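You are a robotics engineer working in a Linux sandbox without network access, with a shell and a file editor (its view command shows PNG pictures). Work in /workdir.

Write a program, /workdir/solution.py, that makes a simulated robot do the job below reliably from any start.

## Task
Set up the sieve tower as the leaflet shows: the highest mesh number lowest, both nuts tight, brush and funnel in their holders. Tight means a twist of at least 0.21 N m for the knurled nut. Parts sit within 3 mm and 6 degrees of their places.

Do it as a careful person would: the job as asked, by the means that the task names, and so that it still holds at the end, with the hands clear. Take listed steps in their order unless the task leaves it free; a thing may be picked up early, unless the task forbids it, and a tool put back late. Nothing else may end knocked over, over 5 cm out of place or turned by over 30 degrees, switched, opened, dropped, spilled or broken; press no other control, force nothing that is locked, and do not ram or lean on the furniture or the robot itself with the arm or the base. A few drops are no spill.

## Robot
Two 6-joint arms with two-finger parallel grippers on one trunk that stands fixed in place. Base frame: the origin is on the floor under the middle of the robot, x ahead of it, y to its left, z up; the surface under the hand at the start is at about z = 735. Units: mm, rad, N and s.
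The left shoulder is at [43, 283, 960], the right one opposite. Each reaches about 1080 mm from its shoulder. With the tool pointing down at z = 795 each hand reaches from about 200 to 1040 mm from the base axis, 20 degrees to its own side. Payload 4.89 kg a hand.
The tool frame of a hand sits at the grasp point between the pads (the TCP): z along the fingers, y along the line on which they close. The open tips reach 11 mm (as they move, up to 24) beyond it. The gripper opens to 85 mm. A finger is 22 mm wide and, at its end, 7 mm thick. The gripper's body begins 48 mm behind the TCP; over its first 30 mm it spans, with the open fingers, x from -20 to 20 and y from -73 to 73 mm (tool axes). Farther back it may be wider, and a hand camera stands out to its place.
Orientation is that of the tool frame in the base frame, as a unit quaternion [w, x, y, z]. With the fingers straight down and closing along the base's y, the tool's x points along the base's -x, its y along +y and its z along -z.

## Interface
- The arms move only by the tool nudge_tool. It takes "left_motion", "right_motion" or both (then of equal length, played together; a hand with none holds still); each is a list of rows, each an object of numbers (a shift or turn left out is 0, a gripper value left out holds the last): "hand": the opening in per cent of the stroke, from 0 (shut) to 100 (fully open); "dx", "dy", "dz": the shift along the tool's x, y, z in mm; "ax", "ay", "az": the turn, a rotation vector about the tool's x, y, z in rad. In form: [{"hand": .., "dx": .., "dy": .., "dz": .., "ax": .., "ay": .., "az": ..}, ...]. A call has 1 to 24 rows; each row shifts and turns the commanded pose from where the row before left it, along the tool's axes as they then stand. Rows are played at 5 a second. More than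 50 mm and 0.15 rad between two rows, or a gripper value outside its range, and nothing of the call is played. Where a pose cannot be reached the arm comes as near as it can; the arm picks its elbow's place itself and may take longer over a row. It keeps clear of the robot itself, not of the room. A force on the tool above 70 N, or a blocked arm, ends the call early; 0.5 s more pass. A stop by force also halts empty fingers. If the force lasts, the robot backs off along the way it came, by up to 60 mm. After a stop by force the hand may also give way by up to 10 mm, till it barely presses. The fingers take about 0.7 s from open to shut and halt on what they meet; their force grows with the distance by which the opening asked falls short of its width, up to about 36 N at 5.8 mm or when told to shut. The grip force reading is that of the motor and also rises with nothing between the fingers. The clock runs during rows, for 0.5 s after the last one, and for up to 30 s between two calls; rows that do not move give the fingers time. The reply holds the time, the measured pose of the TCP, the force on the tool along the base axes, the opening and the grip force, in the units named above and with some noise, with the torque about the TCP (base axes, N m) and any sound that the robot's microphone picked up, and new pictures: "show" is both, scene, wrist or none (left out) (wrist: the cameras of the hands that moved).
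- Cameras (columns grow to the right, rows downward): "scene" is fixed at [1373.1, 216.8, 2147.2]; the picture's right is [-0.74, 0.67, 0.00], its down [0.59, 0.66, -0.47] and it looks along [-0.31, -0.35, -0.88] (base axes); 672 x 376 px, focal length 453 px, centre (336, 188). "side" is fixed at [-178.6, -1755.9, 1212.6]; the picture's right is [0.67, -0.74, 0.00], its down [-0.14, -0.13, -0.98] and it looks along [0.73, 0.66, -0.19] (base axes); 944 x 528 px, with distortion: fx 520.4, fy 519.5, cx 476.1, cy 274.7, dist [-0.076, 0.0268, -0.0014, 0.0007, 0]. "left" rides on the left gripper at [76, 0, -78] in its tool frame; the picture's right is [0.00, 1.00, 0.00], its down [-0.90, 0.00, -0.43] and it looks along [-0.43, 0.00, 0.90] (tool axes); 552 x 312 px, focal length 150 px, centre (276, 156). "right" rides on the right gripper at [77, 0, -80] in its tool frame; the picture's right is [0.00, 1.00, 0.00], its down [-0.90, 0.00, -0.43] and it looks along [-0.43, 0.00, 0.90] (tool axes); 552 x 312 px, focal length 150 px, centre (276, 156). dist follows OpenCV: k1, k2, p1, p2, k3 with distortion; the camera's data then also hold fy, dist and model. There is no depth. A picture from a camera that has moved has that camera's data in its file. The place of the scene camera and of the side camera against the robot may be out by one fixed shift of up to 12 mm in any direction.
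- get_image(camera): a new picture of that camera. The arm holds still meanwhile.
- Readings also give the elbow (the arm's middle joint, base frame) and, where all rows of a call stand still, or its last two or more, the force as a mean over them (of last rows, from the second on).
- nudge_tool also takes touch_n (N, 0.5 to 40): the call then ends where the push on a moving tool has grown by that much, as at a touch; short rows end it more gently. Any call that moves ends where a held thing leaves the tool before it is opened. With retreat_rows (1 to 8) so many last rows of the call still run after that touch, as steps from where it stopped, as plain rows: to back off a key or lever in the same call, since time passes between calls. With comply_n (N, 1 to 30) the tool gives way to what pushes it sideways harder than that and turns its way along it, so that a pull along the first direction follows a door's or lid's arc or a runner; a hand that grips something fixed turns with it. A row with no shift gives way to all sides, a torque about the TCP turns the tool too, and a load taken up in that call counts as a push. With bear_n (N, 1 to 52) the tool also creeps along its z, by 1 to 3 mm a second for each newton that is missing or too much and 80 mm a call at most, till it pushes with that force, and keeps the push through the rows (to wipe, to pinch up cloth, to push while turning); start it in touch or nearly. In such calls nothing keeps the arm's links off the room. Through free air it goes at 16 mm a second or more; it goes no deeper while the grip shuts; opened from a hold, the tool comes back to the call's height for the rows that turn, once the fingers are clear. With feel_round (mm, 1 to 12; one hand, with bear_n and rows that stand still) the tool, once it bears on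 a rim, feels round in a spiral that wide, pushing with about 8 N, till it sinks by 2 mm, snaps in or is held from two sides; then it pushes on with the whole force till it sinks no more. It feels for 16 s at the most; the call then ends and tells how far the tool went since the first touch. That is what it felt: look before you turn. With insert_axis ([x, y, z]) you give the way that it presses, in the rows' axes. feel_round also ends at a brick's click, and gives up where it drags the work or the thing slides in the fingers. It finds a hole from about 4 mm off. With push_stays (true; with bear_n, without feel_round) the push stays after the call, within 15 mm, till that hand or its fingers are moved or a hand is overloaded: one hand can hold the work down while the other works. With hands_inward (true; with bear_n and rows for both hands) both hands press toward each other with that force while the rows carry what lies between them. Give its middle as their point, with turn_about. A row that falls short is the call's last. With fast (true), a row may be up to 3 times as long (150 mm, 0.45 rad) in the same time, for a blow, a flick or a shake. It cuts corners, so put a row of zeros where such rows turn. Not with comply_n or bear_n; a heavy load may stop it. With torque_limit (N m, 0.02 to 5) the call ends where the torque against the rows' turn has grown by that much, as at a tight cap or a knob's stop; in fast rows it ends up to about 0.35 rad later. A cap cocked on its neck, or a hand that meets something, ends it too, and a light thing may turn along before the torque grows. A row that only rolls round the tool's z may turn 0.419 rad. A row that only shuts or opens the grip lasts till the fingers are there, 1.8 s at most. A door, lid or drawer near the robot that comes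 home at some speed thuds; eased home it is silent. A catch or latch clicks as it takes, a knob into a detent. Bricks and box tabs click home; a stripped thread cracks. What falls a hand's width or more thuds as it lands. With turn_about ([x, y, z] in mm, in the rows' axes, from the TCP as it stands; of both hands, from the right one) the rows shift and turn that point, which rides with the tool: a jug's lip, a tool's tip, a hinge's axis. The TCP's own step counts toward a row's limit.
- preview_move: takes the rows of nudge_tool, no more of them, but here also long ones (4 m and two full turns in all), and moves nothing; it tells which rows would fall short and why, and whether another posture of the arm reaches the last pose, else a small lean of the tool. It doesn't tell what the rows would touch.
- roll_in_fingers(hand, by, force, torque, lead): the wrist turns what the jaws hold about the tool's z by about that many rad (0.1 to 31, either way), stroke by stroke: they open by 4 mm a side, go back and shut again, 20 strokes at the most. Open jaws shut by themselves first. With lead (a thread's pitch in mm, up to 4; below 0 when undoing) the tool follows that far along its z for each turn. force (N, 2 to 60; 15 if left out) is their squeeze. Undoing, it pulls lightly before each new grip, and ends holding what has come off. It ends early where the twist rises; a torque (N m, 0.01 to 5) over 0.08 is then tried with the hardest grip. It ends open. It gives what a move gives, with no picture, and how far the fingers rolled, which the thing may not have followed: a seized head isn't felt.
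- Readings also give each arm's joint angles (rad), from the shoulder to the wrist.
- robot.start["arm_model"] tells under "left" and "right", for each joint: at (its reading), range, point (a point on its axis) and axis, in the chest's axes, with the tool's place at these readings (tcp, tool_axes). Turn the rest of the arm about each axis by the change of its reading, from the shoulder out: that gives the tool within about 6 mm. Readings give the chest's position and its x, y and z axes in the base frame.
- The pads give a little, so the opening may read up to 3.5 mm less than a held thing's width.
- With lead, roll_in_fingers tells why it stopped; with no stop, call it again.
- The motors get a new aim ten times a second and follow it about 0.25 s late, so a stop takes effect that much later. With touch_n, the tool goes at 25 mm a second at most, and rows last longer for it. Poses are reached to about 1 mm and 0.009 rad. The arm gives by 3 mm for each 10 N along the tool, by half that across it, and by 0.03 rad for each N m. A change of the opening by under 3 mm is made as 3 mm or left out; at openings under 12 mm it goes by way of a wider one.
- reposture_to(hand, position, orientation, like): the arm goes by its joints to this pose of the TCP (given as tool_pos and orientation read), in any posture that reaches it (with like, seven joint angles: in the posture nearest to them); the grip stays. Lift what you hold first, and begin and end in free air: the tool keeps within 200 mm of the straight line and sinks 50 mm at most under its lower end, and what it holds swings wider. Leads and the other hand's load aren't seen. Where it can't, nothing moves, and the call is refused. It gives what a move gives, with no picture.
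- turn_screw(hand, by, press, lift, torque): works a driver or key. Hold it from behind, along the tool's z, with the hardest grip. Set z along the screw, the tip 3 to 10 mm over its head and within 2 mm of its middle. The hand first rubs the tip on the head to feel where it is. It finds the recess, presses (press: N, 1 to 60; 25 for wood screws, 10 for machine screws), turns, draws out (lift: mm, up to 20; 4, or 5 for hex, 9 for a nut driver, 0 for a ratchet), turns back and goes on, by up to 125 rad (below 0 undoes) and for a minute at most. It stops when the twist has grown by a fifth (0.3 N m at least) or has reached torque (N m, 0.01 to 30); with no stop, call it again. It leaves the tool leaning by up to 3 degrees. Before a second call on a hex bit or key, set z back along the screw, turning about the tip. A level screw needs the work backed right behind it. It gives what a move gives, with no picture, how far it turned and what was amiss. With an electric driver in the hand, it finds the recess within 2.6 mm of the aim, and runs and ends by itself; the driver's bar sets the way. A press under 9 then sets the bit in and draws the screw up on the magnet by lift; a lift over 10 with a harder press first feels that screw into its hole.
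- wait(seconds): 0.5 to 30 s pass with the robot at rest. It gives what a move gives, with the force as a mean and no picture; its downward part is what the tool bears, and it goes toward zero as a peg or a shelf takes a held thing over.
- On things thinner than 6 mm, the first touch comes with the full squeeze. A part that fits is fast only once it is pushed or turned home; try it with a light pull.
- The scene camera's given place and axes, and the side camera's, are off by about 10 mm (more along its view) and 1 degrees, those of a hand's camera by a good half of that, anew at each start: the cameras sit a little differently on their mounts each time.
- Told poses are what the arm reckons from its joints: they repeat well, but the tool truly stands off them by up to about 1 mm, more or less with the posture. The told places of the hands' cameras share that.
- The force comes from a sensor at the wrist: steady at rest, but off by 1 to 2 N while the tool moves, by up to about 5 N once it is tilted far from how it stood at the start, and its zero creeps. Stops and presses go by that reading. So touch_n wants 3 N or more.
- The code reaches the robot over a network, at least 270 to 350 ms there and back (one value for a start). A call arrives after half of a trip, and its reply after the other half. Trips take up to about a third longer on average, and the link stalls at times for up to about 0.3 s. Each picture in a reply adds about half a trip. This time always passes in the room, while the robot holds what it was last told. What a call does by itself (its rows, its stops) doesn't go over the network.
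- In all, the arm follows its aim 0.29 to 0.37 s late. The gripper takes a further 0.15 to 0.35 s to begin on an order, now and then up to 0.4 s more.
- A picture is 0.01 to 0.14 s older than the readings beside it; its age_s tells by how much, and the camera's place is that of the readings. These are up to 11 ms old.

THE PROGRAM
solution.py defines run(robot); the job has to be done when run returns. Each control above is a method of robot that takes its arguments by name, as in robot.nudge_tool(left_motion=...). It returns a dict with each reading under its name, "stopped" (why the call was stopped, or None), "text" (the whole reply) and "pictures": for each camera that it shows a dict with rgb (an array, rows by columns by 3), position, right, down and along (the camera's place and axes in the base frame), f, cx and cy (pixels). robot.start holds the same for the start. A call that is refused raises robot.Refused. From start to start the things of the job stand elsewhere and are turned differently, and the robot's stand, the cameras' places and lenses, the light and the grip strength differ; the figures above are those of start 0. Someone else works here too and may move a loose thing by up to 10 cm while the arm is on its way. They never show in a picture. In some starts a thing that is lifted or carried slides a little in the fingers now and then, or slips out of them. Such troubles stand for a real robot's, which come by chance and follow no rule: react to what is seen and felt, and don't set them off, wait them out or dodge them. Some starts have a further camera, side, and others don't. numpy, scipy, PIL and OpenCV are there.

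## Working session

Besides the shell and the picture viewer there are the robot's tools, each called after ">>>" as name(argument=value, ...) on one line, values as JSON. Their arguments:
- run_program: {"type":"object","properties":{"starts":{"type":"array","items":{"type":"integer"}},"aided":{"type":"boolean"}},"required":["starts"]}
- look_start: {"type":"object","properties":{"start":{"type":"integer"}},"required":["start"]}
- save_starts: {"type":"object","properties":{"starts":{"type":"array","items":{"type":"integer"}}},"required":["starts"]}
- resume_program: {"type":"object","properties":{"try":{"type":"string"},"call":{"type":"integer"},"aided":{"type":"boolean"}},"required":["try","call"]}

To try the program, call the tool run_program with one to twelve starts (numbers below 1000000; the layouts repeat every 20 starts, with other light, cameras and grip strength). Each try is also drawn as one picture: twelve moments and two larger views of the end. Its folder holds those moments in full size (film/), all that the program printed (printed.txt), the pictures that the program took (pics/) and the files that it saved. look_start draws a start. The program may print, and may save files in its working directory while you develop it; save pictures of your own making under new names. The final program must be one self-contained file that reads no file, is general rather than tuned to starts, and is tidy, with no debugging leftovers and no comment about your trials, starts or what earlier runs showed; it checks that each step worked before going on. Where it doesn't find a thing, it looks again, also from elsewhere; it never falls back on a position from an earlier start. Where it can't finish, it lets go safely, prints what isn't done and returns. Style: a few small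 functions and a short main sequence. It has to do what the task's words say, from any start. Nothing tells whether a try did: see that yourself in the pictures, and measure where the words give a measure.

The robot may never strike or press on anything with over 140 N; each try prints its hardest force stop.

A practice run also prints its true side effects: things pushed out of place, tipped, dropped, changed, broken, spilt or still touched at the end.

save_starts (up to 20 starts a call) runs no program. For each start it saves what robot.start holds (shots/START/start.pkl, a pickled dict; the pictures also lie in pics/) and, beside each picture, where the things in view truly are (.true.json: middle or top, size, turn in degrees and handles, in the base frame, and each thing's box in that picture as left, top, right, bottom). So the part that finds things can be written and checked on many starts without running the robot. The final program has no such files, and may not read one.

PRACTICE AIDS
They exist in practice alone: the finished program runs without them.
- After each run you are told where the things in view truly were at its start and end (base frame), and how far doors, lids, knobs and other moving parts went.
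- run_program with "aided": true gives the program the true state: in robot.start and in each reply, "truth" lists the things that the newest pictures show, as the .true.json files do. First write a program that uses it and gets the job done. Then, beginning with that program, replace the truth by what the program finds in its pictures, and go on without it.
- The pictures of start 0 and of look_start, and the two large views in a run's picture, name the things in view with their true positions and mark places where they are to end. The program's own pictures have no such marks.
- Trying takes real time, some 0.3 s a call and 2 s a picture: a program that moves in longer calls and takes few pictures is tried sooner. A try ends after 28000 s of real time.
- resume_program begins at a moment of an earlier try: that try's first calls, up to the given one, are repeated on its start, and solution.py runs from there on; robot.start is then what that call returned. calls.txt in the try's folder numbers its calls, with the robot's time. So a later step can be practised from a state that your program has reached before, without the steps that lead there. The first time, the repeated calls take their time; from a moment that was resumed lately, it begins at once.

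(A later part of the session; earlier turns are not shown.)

```bash
cd /workdir; wc -l src/*.py dev/*.py; cat src/a_model.py
```

```text
  251 src/a_model.py
  242 src/b_vision.py
  155 src/c_arm.py
  385 src/d_job.py
   38 dev/colors.py
   14 dev/crop.py
   15 dev/crops.py
   79 dev/debug.py
   19 dev/e11.py
    7 dev/e12.py
   23 dev/e13.py
   19 dev/e14.py
    9 dev/ed.py
   67 dev/ef.py
   57 dev/fitgeo.py
   36 dev/fitparts.py
   28 dev/geo.py
    3 dev/ims.py
   11 dev/leaf.py
   41 dev/lib0.py
   65 dev/lib1.py
    9 dev/mont.py
   27 dev/off.py
    8 dev/showlog.py
   20 dev/sum.py
   13 dev/t1.py
   16 dev/t2.py
   12 dev/t3.py
   13 dev/t4.py
   17 dev/t5.py
   33 dev/t6.py
 1732 total
"""Builds the sieve tower: pan, sieves, lid, clamp bar, buffers, nuts, funnel and brush.

Lengths are in mm and angles in rad. Poses are 4 x 4 matrices. Unless named otherwise they are
given in the stand's frame: its origin lies on the floor under the middle of the stand's ring,
x points away from the robot, y along the two rods to the left, z up.
"""
import itertools
import math
from dataclasses import dataclass, field

import cv2
import numpy as np
from numpy.linalg import inv, norm
from scipy.ndimage import maximum_filter1d
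from scipy.spatial import ConvexHull
from scipy.spatial.distance import cdist
from scipy.spatial.transform import Rotation

# ---------------------------------------------------------------- the work place and the parts

TABLE_TOP = 735
BOARD = (-201, 119, -400, 400, 735, 747)      # boxes: x from, x to, y from, y to, z from, z to
PLATE = (-78, 46, -100, 100, 747, 763)
LABEL = (-70.7, -49.2, -42.6, 42.6, 763, 763)
BAR = (-86, 86, -12, 12, 0, 10)
ROD_Y, ROD_TOP = 70, 950
HOLDER_X, HOLDER_Y, HOLDER_TOP = -56, 66, 792.5
SOCKETS = ((4, -304.6), (77, -149.6))         # wooden, fixed to the board
WALL_Y, LEAFLET_X = 550, 150
BOARD_RGB = np.array([0.56, 0.47, 0.40])      # under neutral light


@dataclass(eq=False)
class Kind:
    profile: list         # (radius, height) round the part's own axis; None for the bar
    width: float          # between the pads
    band: tuple           # the heights between which the pads may take it
    depth: float          # how far it goes down into or over its seat
    pitches: tuple = (0,)  # how the hand may lean against the axis when it sets it there
    squeeze: float = 0    # the opening that holds it, in per cent
    two_way: bool = False  # the same upside down
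    floor: tuple = (0, 0)  # radius and height of the floor of its hollow
    tinted: float = 0     # the height from which it shows its own colour


PAN = Kind([(0, 0), (29.5, 0), (29.5, 25), (26.7, 25)], 59, (10, 25), 6, floor=(26.7, 4))
SIEVE = Kind([(26, 0), (26, 5), (29.5, 5), (29.5, 20), (26.5, 20)], 59, (6.5, 20), 5, floor=(26.5, 5.3))
LID = Kind([(26, 0), (26, 5), (29.5, 5), (29.5, 11), (13, 11), (13, 23), (0, 23)], 26, (12.5, 23), 5, (0, .2, -.2))
CLAMP = Kind(None, 24, (2, 10), 37, two_way=True)
BUFFER = Kind([(5, 0), (11, 0), (11, 12), (5, 12)], 22, (2, 12), 27, squeeze=18, two_way=True)
NUT = Kind([(3.3, 0), (14, 0), (14, 13), (3.3, 13)], 28, (2.5, 13), 15, two_way=True)
FUNNEL = Kind([(3.5, 0), (3.5, 32), (21.5, 56), (21.5, 66), (20, 66), (0, 66)], 44, (44, 66), 30,
              (-.5, -.7, -.9), tinted=62)
BRUSH = Kind([(6, 0), (6, 76), (7.7, 95.5), (0, 95.5)], 12, (35, 70), 30, (-.5, -.7, -.9), tinted=76)
ANY_PITCH = (0, .2, -.2, .4, -.4, .6, -.6, 1, -1, 1.57, -1.57)

# Colours: hue (degrees), saturation and brightness, each from and to.
METAL = ((-180, 360), (0, .16), (.2, 9))
RUBBER = ((-180, 360), (0, .4), (0, .3))
BRASS = ((33, 58), (.4, 1), (.15, 9))
BRISTLE = ((-30, 40), (0, .5), (0, .4))
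DARK_METAL = ((-180, 360), (0, .22), (0, .7))
MESHES = {325: ((252, 325), (.2, 1), (.1, 9)),    # purple
          200: ((203, 245), (.22, 1), (.1, 9)),   # blue
          150: ((160, 198), (.22, 1), (.1, 9)),   # teal
          100: ((80, 152), (.2, 1), (.1, 9)),     # green
          80: ((36, 62), (.4, 1), (.1, 9)),       # yellow
          60: ((13, 30), (.45, 1), (.1, 9)),      # orange
          40: ((-20, 11), (.33, 1), (.1, 9))}     # red


@dataclass(eq=False)
class Part:
    name: str
    kind: Kind
    colour: tuple
    goal: tuple           # where the middle of its foot is to end
    side: int             # the half of the board that is searched first: 1 left, -1 right
    pose: np.ndarray = None
    placed: bool = False
    misses: list = field(default_factory=list)    # where it was looked for in vain


def parts_in_order():
    """The parts in the leaflet's order."""
    parts = [Part('catch pan', PAN, METAL, (0, 0, 763.5), 1)]
    for level, mesh in enumerate(sorted(MESHES, reverse=True)):
        parts.append(Part(f'sieve {mesh}', SIEVE, MESHES[mesh], (0, 0, 783.5 + 15 * level), 1))
    return parts + [
        Part('lid', LID, METAL, (0, 0, 888.5), -1),
        Part('clamp bar', CLAMP, METAL, (0, 0, 913), -1),
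        Part('right buffer', BUFFER, RUBBER, (0, -ROD_Y, 923), -1),
        Part('left buffer', BUFFER, RUBBER, (0, ROD_Y, 923), -1),
        Part('right nut', NUT, BRASS, (0, -ROD_Y, 935), -1),
        Part('left nut', NUT, BRASS, (0, ROD_Y, 935), -1),
        Part('funnel', FUNNEL, DARK_METAL, (HOLDER_X, -HOLDER_Y, 763), -1),
        Part('brush', BRUSH, BRISTLE, (HOLDER_X, HOLDER_Y, 763), -1)]


class Trouble(Exception):
    """A step did not work as meant."""


# ---------------------------------------------------------------- geometry

UP = np.array([0., 0., 1.])
DOWN = np.diag([-1., 1., -1., 1.])            # the fingers down, closing along y


def frame(place=(0, 0, 0), turn=(0, 0, 0)):
    pose = np.eye(4)
    pose[:3, :3] = cv2.Rodrigues(np.array(turn, float))[0]
    pose[:3, 3] = place
    return pose


def apply(pose, points):
    return points @ pose[:3, :3].T + pose[:3, 3]


def unit(vectors):
    return vectors / (norm(vectors, axis=-1, keepdims=True) + 1e-9)


def yawed(angle):
    return frame(turn=(0, 0, angle))


def pitched(angle):
    return frame(turn=(0, angle, 0))


def around(tilt, count, arc=2 * math.pi):
    """Turns that tilt a thing alike, towards so many sides."""
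    return [yawed(arc * i / count) @ pitched(tilt) for i in range(count)]


def raised(pose, height):
    return frame(UP * height) @ pose


def tilt_of(pose):
    return math.acos(min(1, max(-1, pose[2, 2])))


def inside(box, points, margin=0):
    x, y = points[..., 0], points[..., 1]
    return (x > box[0] - margin) & (x < box[1] + margin) & (y > box[2] - margin) & (y < box[3] + margin)


def ground(points, margin=0):
    """The height of the plate, the board or the table under the points."""
    return np.where(inside(PLATE, points, margin), PLATE[5],
                    np.where(inside(BOARD, points, margin), BOARD[5], TABLE_TOP))


def corners(box):
    return np.array(list(itertools.product(box[:2], box[2:4], box[4:])), float)


def segment(a, b, count):
    """Points on a line, as rows of place and direction."""
    a, b = np.array(a, float), np.array(b, float)
    places = a + (np.arange(count)[:, None] + .5) / count * (b - a)
    return np.hstack([places, np.tile(unit(b - a), (count, 1))])


def circle(radius, centre):
    """Points on a level circle, as rows of place and direction."""
    angles = np.linspace(0, 2 * math.pi, int(10 + 1.2 * radius), endpoint=False)
    cos, sin, zero = np.cos(angles), np.sin(angles), 0 * angles
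    return np.stack([centre[0] + radius * cos, centre[1] + radius * sin, centre[2] + zero, -sin, cos, zero], 1)


def box_edges(box, eye, spacing, inner=True):
    """The level edges of a box that the eye sees; without inner, only those of its outline."""
    ends = corners(box)[[0, 4, 6, 2], :2]
    edges = []
    for a, b in zip(ends, np.roll(ends, -1, 0)):
        facing = box[4] < box[5] and (eye[:2] - a) @ [b[1] - a[1], a[0] - b[0]] > 0
        heights = [box[4]] * int(facing) + [box[5]] * int(inner or not facing)
        edges += [segment((*a, z), (*b, z), int(norm(b - a) / spacing) + 1) for z in heights]
    return np.vstack(edges)


def unhidden(kind, rows, eye):
    """The rows whose places the turned body does not hide from the eye."""
    rays = rows[:, None, :3] + np.geomspace(1.5, 70, 14)[:, None] * unit(eye - rows[:, :3])[:, None]
    radii, heights = np.transpose(kind.profile)
    out, up = norm(rays[..., :2], axis=-1), rays[..., 2]
    hollow = (out < kind.floor[0]) & (up > kind.floor[1])
    return rows[(hollow | (out > np.interp(up, heights, radii, left=0, right=0) - .4)).all(1)]


def outline(kind, eye):
    """The edges of a part that the eye sees, in the part's frame."""
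    if kind.profile is None:
        return np.vstack([box_edges(BAR, eye, 6)] + [circle(5, (x, 0, BAR[5])) for x in (-ROD_Y, ROD_Y)])
    edges = [circle(r, (0, 0, z)) for r, z in [*kind.profile, kind.floor] if r]
    for (r0, z0), (r1, z1) in zip(kind.profile, kind.profile[1:]):
        if z1 - z0 > 4:
            graze = (r0 + (r1 - r0) * (eye[2] - z0) / (z1 - z0)) / (norm(eye[:2]) + 1e-9)
            for sign in (1, -1) if abs(graze) < .9 else ():
                angle = math.atan2(eye[1], eye[0]) + sign * math.acos(graze)
                out = np.array([math.cos(angle), math.sin(angle)])
                edges.append(segment((*r0 * out, z0), (*r1 * out, z1), int((z1 - z0) / 4)))
    return unhidden(kind, np.vstack(edges), eye)


def skin(kind, eye):
    """Points on the coloured faces of a part that the eye sees, in the part's frame."""
    if kind.profile is None:
        return np.array([(x, y, BAR[5]) for x in np.linspace(-80, 80, 7) for y in (-7, 7)])
    rows = np.vstack([circle((r0 + r1) / 2, (0, 0, (z0 + z1) / 2))[::2]
                      for (r0, z0), (r1, z1) in zip(kind.profile, kind.profile[1:]) if z0 >= kind.tinted])
    seen = unhidden(kind, rows, eye)
    return (seen if len(seen) else rows)[:, :3]


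def hull(kind):
    """Points that enclose a part, in its frame."""
    if kind.profile is None:
        return np.array(list(itertools.product(np.linspace(BAR[0], BAR[1], 13), BAR[2:4], BAR[4:])))
    return np.vstack([circle(r, (0, 0, z))[::2, :3] for r, z in kind.profile])


def middle(kind):
    return UP * hull(kind)[:, 2].max() / 2


def stand_edges(eye, detail):
    edges = [box_edges(PLATE, eye, 10), box_edges(BOARD, eye, 20, inner=False)]
    if detail:
        edges += [box_edges(LABEL, eye, 7), circle(34, (0, 0, 768.5))]
        edges += [circle(r, (HOLDER_X, y, HOLDER_TOP)) for r, y in ((10.5, HOLDER_Y), (9.3, -HOLDER_Y))]
    return np.vstack(edges)


def tip_reach(opening):
    """How far the finger tips stand beyond the TCP."""
    return 24.2 - 13 * (max(opening - 10, 0) / 75) ** 2.2


def gripper_blocks(opening):
    """The corners of the blocks that the fingers and the body fill in the tool frame, the pads first."""
    half, tip = opening / 2, tip_reach(opening)
    cuts = [(11, half, half + 7, tip), (11, half, half + 9, tip - 28), (15, half, half + 27, tip - 44),
            (20, min(half, 25), 65 + opening / 10, -62), (20, 0, 66, -85)]      # x, y from, y to, z
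    fingers = [[(sx * x, side * y, z) for x, *ys, z in pair for sx in (1, -1) for y in ys]
               for pair in zip(cuts, cuts[1:]) for side in (1, -1)]
    return np.array(fingers + [corners((-21, 21, -40, 40, -80, -48))])
```

```bash
cd /workdir; cat src/b_vision.py
```

```text
# ---------------------------------------------------------------- pictures

STILL = np.zeros((1, 3))


class View:
    """A picture of a hand's camera, prepared for comparing it with outlines and colours."""

    def __init__(self, arm, picture):
        self.arm, self.rgb = arm, picture['rgb'].astype(np.float32) / 255
        self.focus, self.centre = picture['f'], np.array([picture['cx'], picture['cy']]) - .5
        axes = Rotation.from_matrix(np.stack([picture[k] for k in ('right', 'down', 'along')], 1))
        self.told = frame(picture['position'], axes.as_rotvec())
        self.lab = cv2.GaussianBlur(cv2.cvtColor(self.rgb, cv2.COLOR_RGB2Lab), (0, 0), .6)
        self.free = np.ones(self.rgb.shape[:2], np.float32)
        for block in gripper_blocks(arm.opening):
            covered = self.pixels(apply(inv(self.pose) @ arm.pose, block))
            cv2.fillConvexPoly(self.free, cv2.convexHull(covered.round().astype(np.int32)), 0)
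        self.free = cv2.erode(self.free, np.ones((5, 5)))
        dx, dy = (cv2.Sobel(self.lab, cv2.CV_32F, i, 1 - i, scale=1 / 8) for i in (1, 0))
        xx, xy, yy = ((a * b).sum(2) for a, b in ((dx, dx), (dx, dy), (dy, dy)))
        self.grain = np.dstack([(yy - xx) / (xx + yy + 4), -2 * xy / (xx + yy + 4), np.ones_like(xx)])
        self.grain *= self.free[..., None]
        self.masks = {}

    @property
    def pose(self):
        return inv(self.arm.stand) @ self.told @ mount_frame(self.arm.mount)

    def pixels(self, points):
        """Where points of the camera's frame lie in the picture."""
        return self.centre + self.focus * points[..., :2] / np.maximum(points[..., 2:], 1)

    def strokes(self, to_camera, edges):
        """The edges' pixels and their directions in the picture."""
        pixels = self.pixels(apply(to_camera, edges[:, :3]))
        return pixels, unit(self.pixels(apply(to_camera, edges[:, :3] + edges[:, 3:] / 10)) - pixels)

    def under(self, image, points, shifts):
        """The image's values at the points, for each of their shifts."""
        points, shifts = apply(inv(self.pose), points), shifts @ self.pose[:3, :3]
        return sample(image, self.pixels(points.astype(np.float32) + shifts.astype(np.float32)[:, None]))

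    def mask(self, colour):
        """For each pixel: whether it has the colour, and whether it is clear of the hand."""
        if colour not in self.masks:
            hsv = cv2.cvtColor(self.rgb * self.arm.balance.astype(np.float32), cv2.COLOR_RGB2HSV)
            hsv[..., 0] = (hsv[..., 0] + 30) % 360 - 30
            low, high = np.transpose(colour)
            self.masks[colour] = np.dstack([((hsv >= low) & (hsv <= high)).all(2) * self.free, self.free])
        return self.masks[colour]


def mount_frame(mount):
    return frame(mount[:3], mount[3:] / 150)


def sample(image, pixels):
    flat = pixels.reshape(len(pixels), -1, 2).astype(np.float32)
    return cv2.remap(image, flat, None, cv2.INTER_LINEAR).reshape(pixels.shape[:-1] + image.shape[2:])


def nearest_edges(view, pixels, directions, reach):
    """Seeks across each stroke for the picture's edge. Gives its pixel, the normal and a weight."""
    normals = directions[:, ::-1] * [1, -1]
    steps = np.arange(-reach - 1, reach + 1.1, .5)
    across = pixels[:, None] + steps[:, None] * normals[:, None]
    colours = sum(sample(view.lab, across + along * directions[:, None]) for along in (-1, 0, 1)) / 3
    slope = norm(colours[:, 2:] - colours[:, :-2], axis=2)
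    before, here, after, steps = slope[:, :-2], slope[:, 1:-1], slope[:, 2:], steps[2:-2]
    peaks = here * (here >= before) * (here >= after)
    best = np.arange(len(pixels)), (peaks * np.exp(-1.4 * (steps / reach) ** 2)).argmax(1)
    fine = (before - after)[best] / (2 * (before - 2 * here + after)[best] - 1e-9)
    found = pixels + (steps[best[1]] + np.clip(fine, -.5, .5) / 2)[:, None] * normals
    usable = (sample(view.free, pixels) > .99) & (sample(view.free, found) > .99) & (peaks[best] > 1)
    return found, normals, usable * np.minimum(peaks[best] / 6, 1)


def fit_edges(views, edges_for, to_camera, values, stiffness, reaches):
    """Adjusts values, held to their first guess by stiffness, till the edges lie on the pictures'."""
    guess, count = values, len(values)
    for reach in reaches:
        matrix, pull = np.diag(stiffness) + np.eye(count) * .02, stiffness * (values - guess)
        for view in views:
            now = to_camera(view, values)
            edges = edges_for(inv(now)[:3, 3])
            pixels, directions = view.strokes(now, edges)
            found, normals, weights = nearest_edges(view, pixels, directions, reach)
            miss = ((pixels - found) * normals).sum(1)
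            weights = weights / (1 + (4 * miss / reach) ** 2) ** 1.5
            moved = [view.pixels(apply(to_camera(view, values + step), edges[:, :3])) for step in np.eye(count) / 100]
            slopes = ((np.array(moved) - pixels) * normals).sum(2) * 100
            matrix, pull = matrix + slopes * weights @ slopes.T, pull + slopes @ (weights * miss)
        values = values - np.linalg.solve(matrix, pull)
    return values


def edge_scores(view, pose, edges, shifts=STILL):
    """For each shift of the pose: how well the picture's edges run along these, and how many are in sight."""
    x, y = view.strokes(inv(view.pose) @ pose, edges)[1].T
    grain = view.under(view.grain, apply(pose, edges[:, :3]), shifts)
    return np.stack([(grain[..., 0] * (x * x - y * y) + grain[..., 1] * 2 * x * y).mean(1), grain[..., 2].mean(1)])


def likeness(part, views, pose, shifts=STILL):
    """For each shift of the pose: how much the pictures look like the part, up to about 1."""
    eyes = [(inv(pose) @ view.pose)[:3, 3] for view in views]
    coloured, seen = sum(view.under(view.mask(part.colour), apply(pose, skin(part.kind, eye)), shifts).mean(1).T
                         for view, eye in zip(views, eyes))
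    enough = min(len(views), 2.5) * .6
    scores = np.minimum(.15 + 2 * coloured / np.maximum(seen, enough / 2), 1)
    worth = scores >= min(.5, scores.max())
    along, seen = sum(edge_scores(view, pose, outline(part.kind, eye), shifts[worth]) for view, eye in zip(views, eyes))
    scores[worth] *= along / np.maximum(seen, enough)
    return scores * worth


def exactness(part, views, pose):
    """Like likeness for one pose, but stricter: only edges that lie on the outline count."""
    hits = seen = 0
    for view in views:
        pixels, directions = view.strokes(inv(view.pose) @ pose, outline(part.kind, (inv(pose) @ view.pose)[:3, 3]))
        found, _, weights = nearest_edges(view, pixels, directions, 1.5)
        hits += np.mean(np.sqrt(weights) * np.exp(-(norm(found - pixels, axis=1) / .8) ** 2))
        seen += np.mean(sample(view.free, pixels))
    return hits / max(seen, .4)


LEVEL, LOOSE = (0, 0, 1e6, 1e6, 1e6, 0), (0, 0, .02, .02, .02, 0)


def refined(part, views, pose, stiffness=LOOSE, reaches=(4, 3, 2.5, 2, 1.5, 1.5)):
    """The pose, shifted and turned in the part's own frame till it fits the pictures."""
    centre, stiffness = frame(middle(part.kind)), np.array(stiffness, float)
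    stiffness[3] += 1e6 * (part.kind is CLAMP)
    about, back = pose @ centre, inv(centre)
    cameras = {view: inv(view.pose) @ about for view in views}
    change = lambda values: frame(values[:3], values[3:] / 30) @ back
    values = fit_edges(views, lambda eye: outline(part.kind, eye), lambda view, v: cameras[view] @ change(v),
                       np.zeros(6), stiffness, reaches)
    return about @ change(values)


def resting_turns(kind):
    """The ways a part may lie: first the usual ones, then the others."""
    if kind is CLAMP:
        return around(0, 24, math.pi), around(.1, 48)
    if kind in (FUNNEL, BRUSH):
        return around(0, 1), around(1.25 if kind is FUNNEL else 1.55, 36) + around(math.pi, 1)
    if kind.two_way:
        return around(0, 1), around(.7, 4) + around(math.pi / 2, 8, math.pi)
    return around(0, 1), around(.43, 8) + around(math.pi, 1) + around(math.pi / 2, 12)


def candidates(part, views, turns, centres, half, step, others=(), keep=4):
    """The likeliest poses of the part, resting in one of the turns, in squares round the centres."""
    grid = np.array(list(itertools.product(np.arange(-half, half + 1, step), repeat=2)), float)
    found, body = [], hull(part.kind)
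    for turn, centre in itertools.product(turns, centres):
        turn = turn @ frame(-middle(part.kind))
        turned = apply(turn, body)
        lowest = turned[:, 2].min()
        foot = turned[turned[:, 2] < lowest + 1, :2].mean(0)
        pose = frame((*centre, BOARD[5] - lowest)) @ turn
        shifts = np.column_stack([grid, ground(grid + centre + foot) - BOARD[5]])
        scores = likeness(part, views, pose, shifts)
        for place, radius in others:
            scores[norm(grid + centre - place, axis=1) < radius] = -1
        found.append((scores.max(), frame(shifts[scores.argmax()]) @ pose))
    return [refined(part, views, pose, LEVEL if abs(pose[2, 2]) > .999 else LOOSE)
            for _, pose in sorted(found, key=lambda f: -f[0])[:keep]]


def oddness(kind, pose):
    """How many things speak against a loose part resting like this."""
    points = apply(pose, hull(kind))
    gap = (points[:, 2] - ground(points, -2)).min()
    leans, on_step = .02 < tilt_of(pose) < 1.2, np.ptp(ground(points, 2)) > 0
    return sum([abs(gap) > 3.5, leans and not on_step, tilt_of(pose) > 2.6, leans and tilt_of(pose) < .2])


def examine(part, views, centre):
    """The pose near the centre that explains the pictures best."""
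    usual, unusual = resting_turns(part.kind)
    poses = candidates(part, views, usual, [centre], 16, 2) + candidates(part, views, unusual, [centre], 16, 2, keep=7)
    return max(poses, key=lambda pose: exactness(part, views, pose) + likeness(part, views, pose)[0] / 2
               - .12 * oddness(part.kind, pose) - .03 * (tilt_of(pose) > .02))


def rough_stand(views):
    """The match and the pose (base frame) of the dark blue plate on the brown board."""
    xs, ys = np.arange(150, 1150, 4.), np.arange(-600, 700, 4.)
    floor = np.stack([*np.meshgrid(xs, ys, indexing='ij'), np.full((len(xs), len(ys)), 757.)], -1)
    patch = np.stack(np.meshgrid(np.arange(-140, 101, 4.), np.arange(-180, 181, 4.), [0], indexing='ij'), -1)[:, :, 0]
    best = 0, None
    for view in views:
        pixels = view.pixels(apply(inv(view.told), floor))
        yellowness = sample(view.lab[..., 2], pixels)
        for yaw in np.arange(-.4, .41, .05):
            template = np.where(inside(PLATE, apply(yawed(-yaw), patch)), -1, 1).astype(np.float32)
            _, match, _, (j, i) = cv2.minMaxLoc(cv2.matchTemplate(yellowness, template, cv2.TM_CCOEFF_NORMED))
            if match > best[0]:
                best = match, frame((xs[i] + 140, ys[j] + 180, 0), (0, 0, yaw))
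    return best


def fit_stand(arm, views, with_mount):
    """Fits the stand's place, and with_mount the camera's seat too. Gives how well it then fits."""
    def change(values):
        return frame(values[:3], (0, 0, values[3] / 200))

    def to_camera(view, values):
        return inv(view.told @ mount_frame(values[4:])) @ stand @ change(values)

    stiffness = np.array([0, 0, 10, 0] + [.02] * 6 if with_mount else [0, 0, 1e6, 0] + [1e6] * 6, float)
    stand, mount, fits = arm.stand, arm.mount, []
    for dx, dy in itertools.product((0, -9, 9), repeat=2):
        values = np.r_[dx, dy, 0, 0, mount]
        for detail, reaches in ((False, (9, 8, 7, 6, 5, 4, 3)), (True, (3, 2, 2, 1.5, 1.5))):
            values = fit_edges(views, lambda eye: stand_edges(eye, detail), to_camera, values, stiffness, reaches)
        arm.stand, arm.mount = stand @ change(values), values[4:]
        fits.append((np.mean([stand_likeness(view) for view in views]), arm.stand, arm.mount))
    quality, arm.stand, arm.mount = max(fits, key=lambda fit: fit[0])
    return quality


def stand_likeness(view):
    edges = np.vstack([box_edges(box, view.pose[:3, 3], 6) for box in (PLATE, LABEL)])
    along, seen = edge_scores(view, np.eye(4), edges)[:, 0]
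    return along / max(seen, .3)


def white_balance(views):
    """The gains that give the board its known colour."""
    spots = np.array(list(itertools.product(range(-190, 110, 15), range(-390, 390, 15), [BOARD[5]])), float)
    colours = []
    for view in views:
        pixels = view.pixels(apply(inv(view.pose), spots[~inside(PLATE, spots, 20)]))
        colours.append(sample(view.rgb, pixels)[sample(view.free, pixels) > .99])
    return BOARD_RGB / np.median(np.vstack(colours), 0)
```

```bash
cd /workdir; cat src/c_arm.py; cat dev/debug.py; cat dev/build.sh
```

```text
# ---------------------------------------------------------------- the arms

def angles_of(tool):
    """The lean (a level rotation vector) and the yaw that together turn DOWN into the tool's pose."""
    lean = unit(np.cross(tool[:3, 2], UP)) * tilt_of(tool @ DOWN)
    level = frame(turn=-lean) @ tool @ DOWN
    return np.array([*lean[:2], math.atan2(level[1, 0], level[0, 0])])


def between(start, end, step):
    """Tool poses from start to end, at most step apart. The wrist never winds past half a turn."""
    a, b = (np.r_[pose[:3, 3], angles_of(pose)] for pose in (start, end))
    count = int(max(norm((b - a)[:3]) / step, norm((b - a)[3:]) / .1)) + 2
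    return [frame(v[:3], (*v[3:5], 0)) @ yawed(v[5]) @ DOWN for v in np.linspace(a, b, count)]


def change_between(start, end):
    """The shift and the turn from one pose to another, in the axes of the first."""
    change = inv(start) @ end
    return np.r_[change[:3, 3], Rotation.from_matrix(change[:3, :3]).as_rotvec()]


def aimed(place, yaw=0, pitch=0):
    return frame(place) @ yawed(yaw) @ pitched(pitch) @ DOWN


class Arm:
    """One arm, with its own reckoning of where the stand is and how its camera sits."""

    def __init__(self, robot, name, side):
        self.robot, self.name, self.side, self.reply = robot, name, side, robot.start
        self.shoulder = np.add(robot.start['chest position'], robot.start['arm_model'][name]['point'][0])
        self.stand, self.mount, self.balance = np.eye(4), np.zeros(6), np.ones(3)
        self.part, self.held = None, None     # what it holds, and its pose in the tool frame

    @property
    def pose(self):
        turn = Rotation.from_quat(np.roll(self.reply[f'{self.name}_orientation'], -1))
        return inv(self.stand) @ frame(self.reply[f'{self.name}_tool_pos'], turn.as_rotvec())

    @property
    def opening(self):
        return self.reply[f'{self.name}_gripper_width']

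    def wrist(self, tool):
        """Where the three wrist joints would be, and how far the arm would stretch."""
        shoulder, last = apply(inv(self.stand), self.shoulder), apply(tool, -242 * UP)
        x, y, _ = last - shoulder
        heading = math.atan2(y, x) + self.side * math.asin(min(1, 134 / math.hypot(x, y)))
        outward = self.side * np.array([-math.sin(heading), math.cos(heading), 0])
        second = last + 100 * self.side * unit(np.cross(outward, tool[:3, 2]))
        first = second + 127 * outward
        return np.array([first, second, last]), norm(first - shoulder)

    def reaches(self, tool):
        return 170 < self.wrist(tool)[1] < 808

    def within_reach(self, tool):
        """The pose, drawn towards the shoulder as far as need be."""
        inward = unit((apply(inv(self.stand), self.shoulder) - tool[:3, 3]) * [1, 1, 0])
        poses = (frame(inward * shift) @ tool for shift in range(0, 400, 10))
        return next((pose for pose in poses if self.reaches(pose)), tool)

    def play(self, rows, **options):
        """Plays the rows. Tells whether a touch ended them."""
        for first in range(0, len(rows), 24):
            self.reply = self.robot.nudge_tool(**{f'{self.name}_motion': rows[first:first + 24]}, **options)
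            stop = self.reply['stopped']
            if stop and any(word in stop for word in ('left the tool', 'passed its limit', 'blocked')):
                raise Trouble(stop)
            if stop:
                return True
        return False

    def move(self, target, step=45, **options):
        path = between(self.pose, target, step)
        return self.play([dict(zip(('dx', 'dy', 'dz', 'ax', 'ay', 'az'), change_between(a, b).tolist()))
                          for a, b in zip(path, path[1:])], **options)

    def ease(self, target, step=12):
        """Moves slowly and stops at a touch. One touch may be the sensor's error; a second is not."""
        if all(self.move(target, size, touch_n=5) for size in (step, 4)):
            raise Trouble('something is in the way')

    def settle(self, target):
        """Takes out what a move left of its error."""
        for _ in range(4):
            error = change_between(self.pose, target)
            if norm(error[:3]) < .35 and norm(error[3:]) < .003:
                break
            self.move(target, 5)
        if norm(change_between(self.pose, target)[:3]) > 2:
            raise Trouble('the hand did not get where it was sent')

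    def open(self, width):
        self.play([{'hand': min(100, width / .85)}])
        self.part = None

    def look(self):
        return View(self, self.robot.get_image(camera=self.name)['pictures'][self.name])


# ---------------------------------------------------------------- keeping clear of things

CAMERA_AND_WRIST = [corners(box) for box in ((20, 100, -22, 22, -110, -58), (-50, -20, -22, 22, -105, -72),
                                             (-40, 40, -40, 40, -240, -85))]
FIXTURES = np.vstack(
    [circle(8 if z < 915 else 4, (0, y, z))[::2] for y in (-ROD_Y, ROD_Y) for z in np.arange(ROD_TOP, 765, -12.3)]
    + [circle(10.5, (HOLDER_X, y, z)) for y in (-HOLDER_Y, HOLDER_Y) for z in (777, HOLDER_TOP)]
    + [circle(13, (*place, z)) for place in SOCKETS for z in (761, 775)])[:, :3]


def room_gap(points):
    """How far the points are from the ground, the wall and the leaning leaflet."""
    x, y, z = np.moveaxis(points, -1, 0)
    return np.min([z - ground(points), WALL_Y - y, (LEAFLET_X - x) * .87 + (z - TABLE_TOP) * .5], 0)


class Space:
    """Tells how near an arm's hand, and what it holds, would come to the parts and the fixtures."""

    def __init__(self, arm, parts, opening, load=()):
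        self.arm, self.opening = arm, opening
        self.points = np.vstack([FIXTURES] + [apply(p.pose, hull(p.kind)) for p in parts if p.pose is not None])
        self.blocks = np.array([*gripper_blocks(opening), *CAMERA_AND_WRIST, *load])
        self.faces = np.array([ConvexHull(block).equations for block in self.blocks], np.float32)
        self.slack = np.r_[.5, .5, np.full(len(self.blocks) - 2, 4), 75, 60, 60]

    def gaps(self, tool):
        """The room that is left round each block of the hand and each wrist joint."""
        local, joints = apply(inv(tool), self.points).astype(np.float32), self.arm.wrist(tool)[0]
        local = local[norm(local[:, :2], axis=1) < 140]
        to_points = (self.faces[..., :3] @ local.T + self.faces[..., 3:]).max(1).min(1, initial=99)
        return np.r_[np.minimum(to_points, room_gap(apply(tool, self.blocks)).min(1)),
                     np.minimum(cdist(joints, self.points).min(1), room_gap(joints))] - self.slack

    def strain(self, tool):
        """How awkward it is to come straight down to this pose; infinite where it cannot be done."""
        *lean, yaw = angles_of(tool)
        top = max(1000 * inside(PLATE, tool[:3, 3], 10) - tool[2, 3], 50)
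        if (abs(yaw) > 2.15 or norm(lean) > 1.15 or abs(tool[2, 1]) > .2 or self.arm.side * tool[1, 3] < -130
                or not self.arm.reaches(raised(tool, top))):
            return math.inf
        gaps = np.min([self.gaps(raised(tool, height)) for height in (0, 20, 50, 90, 140)], 0)
        if gaps.min() < 0:
            return math.inf
        return (np.maximum(14 - gaps, 0) ** 2).sum() / 40 + abs(yaw) + 6 * norm(lean) + 15 * abs(tool[2, 1])

    def clear_height(self, tool, lowest):
        """The least height at which the hand passes safely here."""
        for height in np.arange(lowest, 1130, 30):
            if self.gaps(raised(tool, height - tool[2, 3])).min() > 12:
                return height
        return max(lowest, 1040)

# ================= DEBUG (dev builds only)
import pickle, time, functools, traceback
np.set_printoptions(precision=1, suppress=True, linewidth=200)
TN={'catch pan':'catch pan','sieve 325':'purple sieve','sieve 200':'blue sieve','sieve 150':'teal sieve','sieve 100':'green sieve','sieve 80':'yellow sieve','sieve 60':'orange sieve','sieve 40':'red sieve','lid':'sieve lid','clamp bar':'clamp bar','right buffer':'rubber buffer','left buffer':'rubber buffer','right nut':'knurled nut','left nut':'knurled nut','funnel':'powder funnel','brush':'sieve brush'}
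class G: truth=None; log=[]; tag=''; cell=None; calls=0; t0=time.time(); stand=None; out=open('dbg.txt','w'); states={}
def P(*a): print(*a,file=G.out,flush=True)
class Proxy:
    def __init__(s,r): s.r=r; s.start=r.start; s.Refused=r.Refused
    def __getattr__(s,n):
        def f(**k):
            G.calls+=1; r=getattr(s.r,n)(**k)
            if n=='get_image': G.truth=r.get('truth'); G.pic=r['pictures'][k['camera']]
            elif n=='roll_in_fingers': P('   roll',r[k['hand']+'_tool_pos'],[l for l in r['text'].split('\n') if not l.startswith(('left','right','chest'))])
            elif r['stopped'] and 'as was asked' not in r['stopped']: P('   STOP',G.calls,r['stopped'])
            if 'sound' in r['text'] or 'heard' in r['text']: P('   SOUND',G.calls,[l for l in r['text'].split('\n') if 'sound' in l or 'heard' in l])
            G.clock=r.get('clock',getattr(G,'clock',0)); return r
        return f
def vs(part,pose,arm=None):
    T=G.truth
    if T is None or pose is None: return ''
    T=T['things'] if isinstance(T,dict) else T; arm=arm or G.cell.working
    c=apply(arm.stand@pose,middle(part.kind)); L=[t for t in T if t['name']==TN[part.name]]
    if not L: return 'unseen'
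    t=min(L,key=lambda t:norm(c-t['centre'])); return f"err {c-t['centre']} truetilt {t['tilt']}"
def desc(part,pose): return f"{apply(pose,middle(part.kind))} tilt {math.degrees(tilt_of(pose)):.0f}"
def wrap(name,before=None,after=None):
    f=globals()[name]
    def g(*a,**k):
        old=G.tag; G.tag=name
        if before: before(*a,**k)
        try: r=f(*a,**k)
        finally: G.tag=old
        if after: after(r,*a,**k)
        return r
    globals()[name]=g
_look=Arm.look
def look(s):
    v=_look(s); v.n=len(G.log)
    G.log.append(dict(tag=G.tag,part=getattr(G,'part',''),side=s.name,pic=dict(G.pic,rgb=cv2.imencode('.png',G.pic['rgb'],[16,1])[1]),truth=G.truth,T=s.stand@s.pose,w=s.opening,stand=s.stand,mount=s.mount,balance=s.balance,held=s.held,call=G.calls))
    return v
Arm.look=look
def state(cell): return dict(arms=[(a.stand,a.mount,a.balance) for a in cell.arms],parts=[(p.pose,p.placed) for p in cell.parts],working=cell.arms.index(cell.working))
def b_install(cell,part):
    G.part=part.name; G.states[G.calls]=state(cell); P(f'== {part.name} call {G.calls} clock {G.clock:.0f} real {time.time()-G.t0:.0f}')
wrap('install',b_install)
wrap('calibrate',None,lambda r,cell,arm:P('cal',arm.name,arm.stand[:3,3],'yaw %.4f'%math.atan2(arm.stand[1,0],arm.stand[0,0]),arm.mount,arm.balance*100))
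wrap('fit_stand',None,lambda r,arm,*a:P('  fit_stand %.2f'%r,arm.stand[:3,3],arm.mount))
wrap('search',None,lambda r,cell,part,views:P('  search',part.name,desc(part,r),'%.2f'%likeness(part,nearest(views,r[:3,3]),r)[0]))
wrap('survey',lambda cell:P('  survey',G.calls))
def a_cv(r,cell,part): G.views=r
wrap('close_views',None,a_cv)
def a_loc(r,cell,part):
    V=G.views; P('  located',[v.n for v in V],V[0].arm.name,desc(part,part.pose),'like %.2f ex %.2f'%(likeness(part,V,part.pose)[0],exactness(part,V,part.pose)),vs(part,part.pose),'GOAL' if is_at_goal(part) else '')
wrap('locate',None,a_loc)
wrap('examine',None,lambda r,part,V,c: likeness(part,V,r)[0]>.4 or P('  MISS',[v.n for v in V],desc(part,r),'like %.2f'%likeness(part,V,r)[0],vs(part,r)))
wrap('next_move',None,lambda r,cell,part:P('  plan',r[1][0].name,'to',r[0][:3,3],'angles',np.degrees(angles_of(r[1][1]@r[1][2]))))
def a_pick(r,cell,part,arm,pose,grasp): P('  picked',len(G.log)-1,'w',arm.opening,'shift',(arm.pose@arm.held-pose)[:3,3],vs(part,arm.pose@arm.held,arm))
wrap('pick',None,a_pick)
wrap('measure_hold',None,lambda r,arm:P('  hold',len(G.log)-1,'w',arm.opening,'change',change_between(arm.pose@arm.held,r)*[1,1,1,57,57,57],vs(arm.part,r,arm),'angles',np.degrees(angles_of(arm.pose))))
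def b_seat(arm,kind,tool): G.c0=G.calls
wrap('seat',b_seat,lambda r,arm,kind,tool:P('  seated calls',G.calls-G.c0,(arm.pose-tool)[:3,3],'F',arm.reply[arm.name+'_ft_force']))
wrap('let_go',lambda cell:P('  TROUBLE',G.calls,traceback.format_exc().split('\n')[-2],cell.working.pose[:3,3],'w',cell.working.opening))
wrap('tighten'); wrap('find_stand')
_Cell=Cell
def Cell(robot): G.cell=_Cell(robot); return G.cell
_run=run
def run(robot):
    if RESUME:
        st=pickle.loads(RESUME); robot.start.update(robot.wait(seconds=.5)); robot.start.setdefault('arm_model',{h:{'point':[[60,420*s,0]]} for h,s in(('left',1),('right',-1))}); G.clock=0
        def prepare(cell):
            for a,v in zip(cell.arms,st['arms']): a.stand,a.mount,a.balance=map(np.array,v)
            for p,v in zip(cell.parts,st['parts']): p.pose,p.placed=(None if v[0] is None else np.array(v[0])),v[1]
            cell.working=cell.arms[st['working']]
        globals()['prepare']=prepare; _i=install; globals()['install']=lambda c,p:p.placed or _i(c,p)
    try: _run(Proxy(robot))
    except Exception: P(traceback.format_exc()); print(traceback.format_exc())
    P(f'END calls {G.calls} clock {G.clock:.0f} real {time.time()-G.t0:.0f} pics {len(G.log)} undone',[p.name for p in G.cell.parts if not p.placed])
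    pickle.dump(dict(log=G.log,states=G.states),open('log.pkl','wb'))
#!/bin/bash
# dev/build.sh [final | runs/X call]
cd /workdir
cat src/a_model.py src/b_vision.py src/c_arm.py src/d_job.py > solution.py
[ "$1" = final ] && exit
cat dev/debug.py >> solution.py
python3 - "$@" <<'P' >> solution.py
import sys,pickle,numpy as np
def L(o): return o.tolist() if isinstance(o,np.ndarray) else {k:L(v) for k,v in o.items()} if isinstance(o,dict) else [L(v) for v in o] if isinstance(o,(list,tuple)) else o
print('RESUME=',repr(pickle.dumps(L(pickle.load(open(sys.argv[1]+'/log.pkl','rb'))['states'][int(sys.argv[2])]))) if len(sys.argv)>2 else None)
P
```

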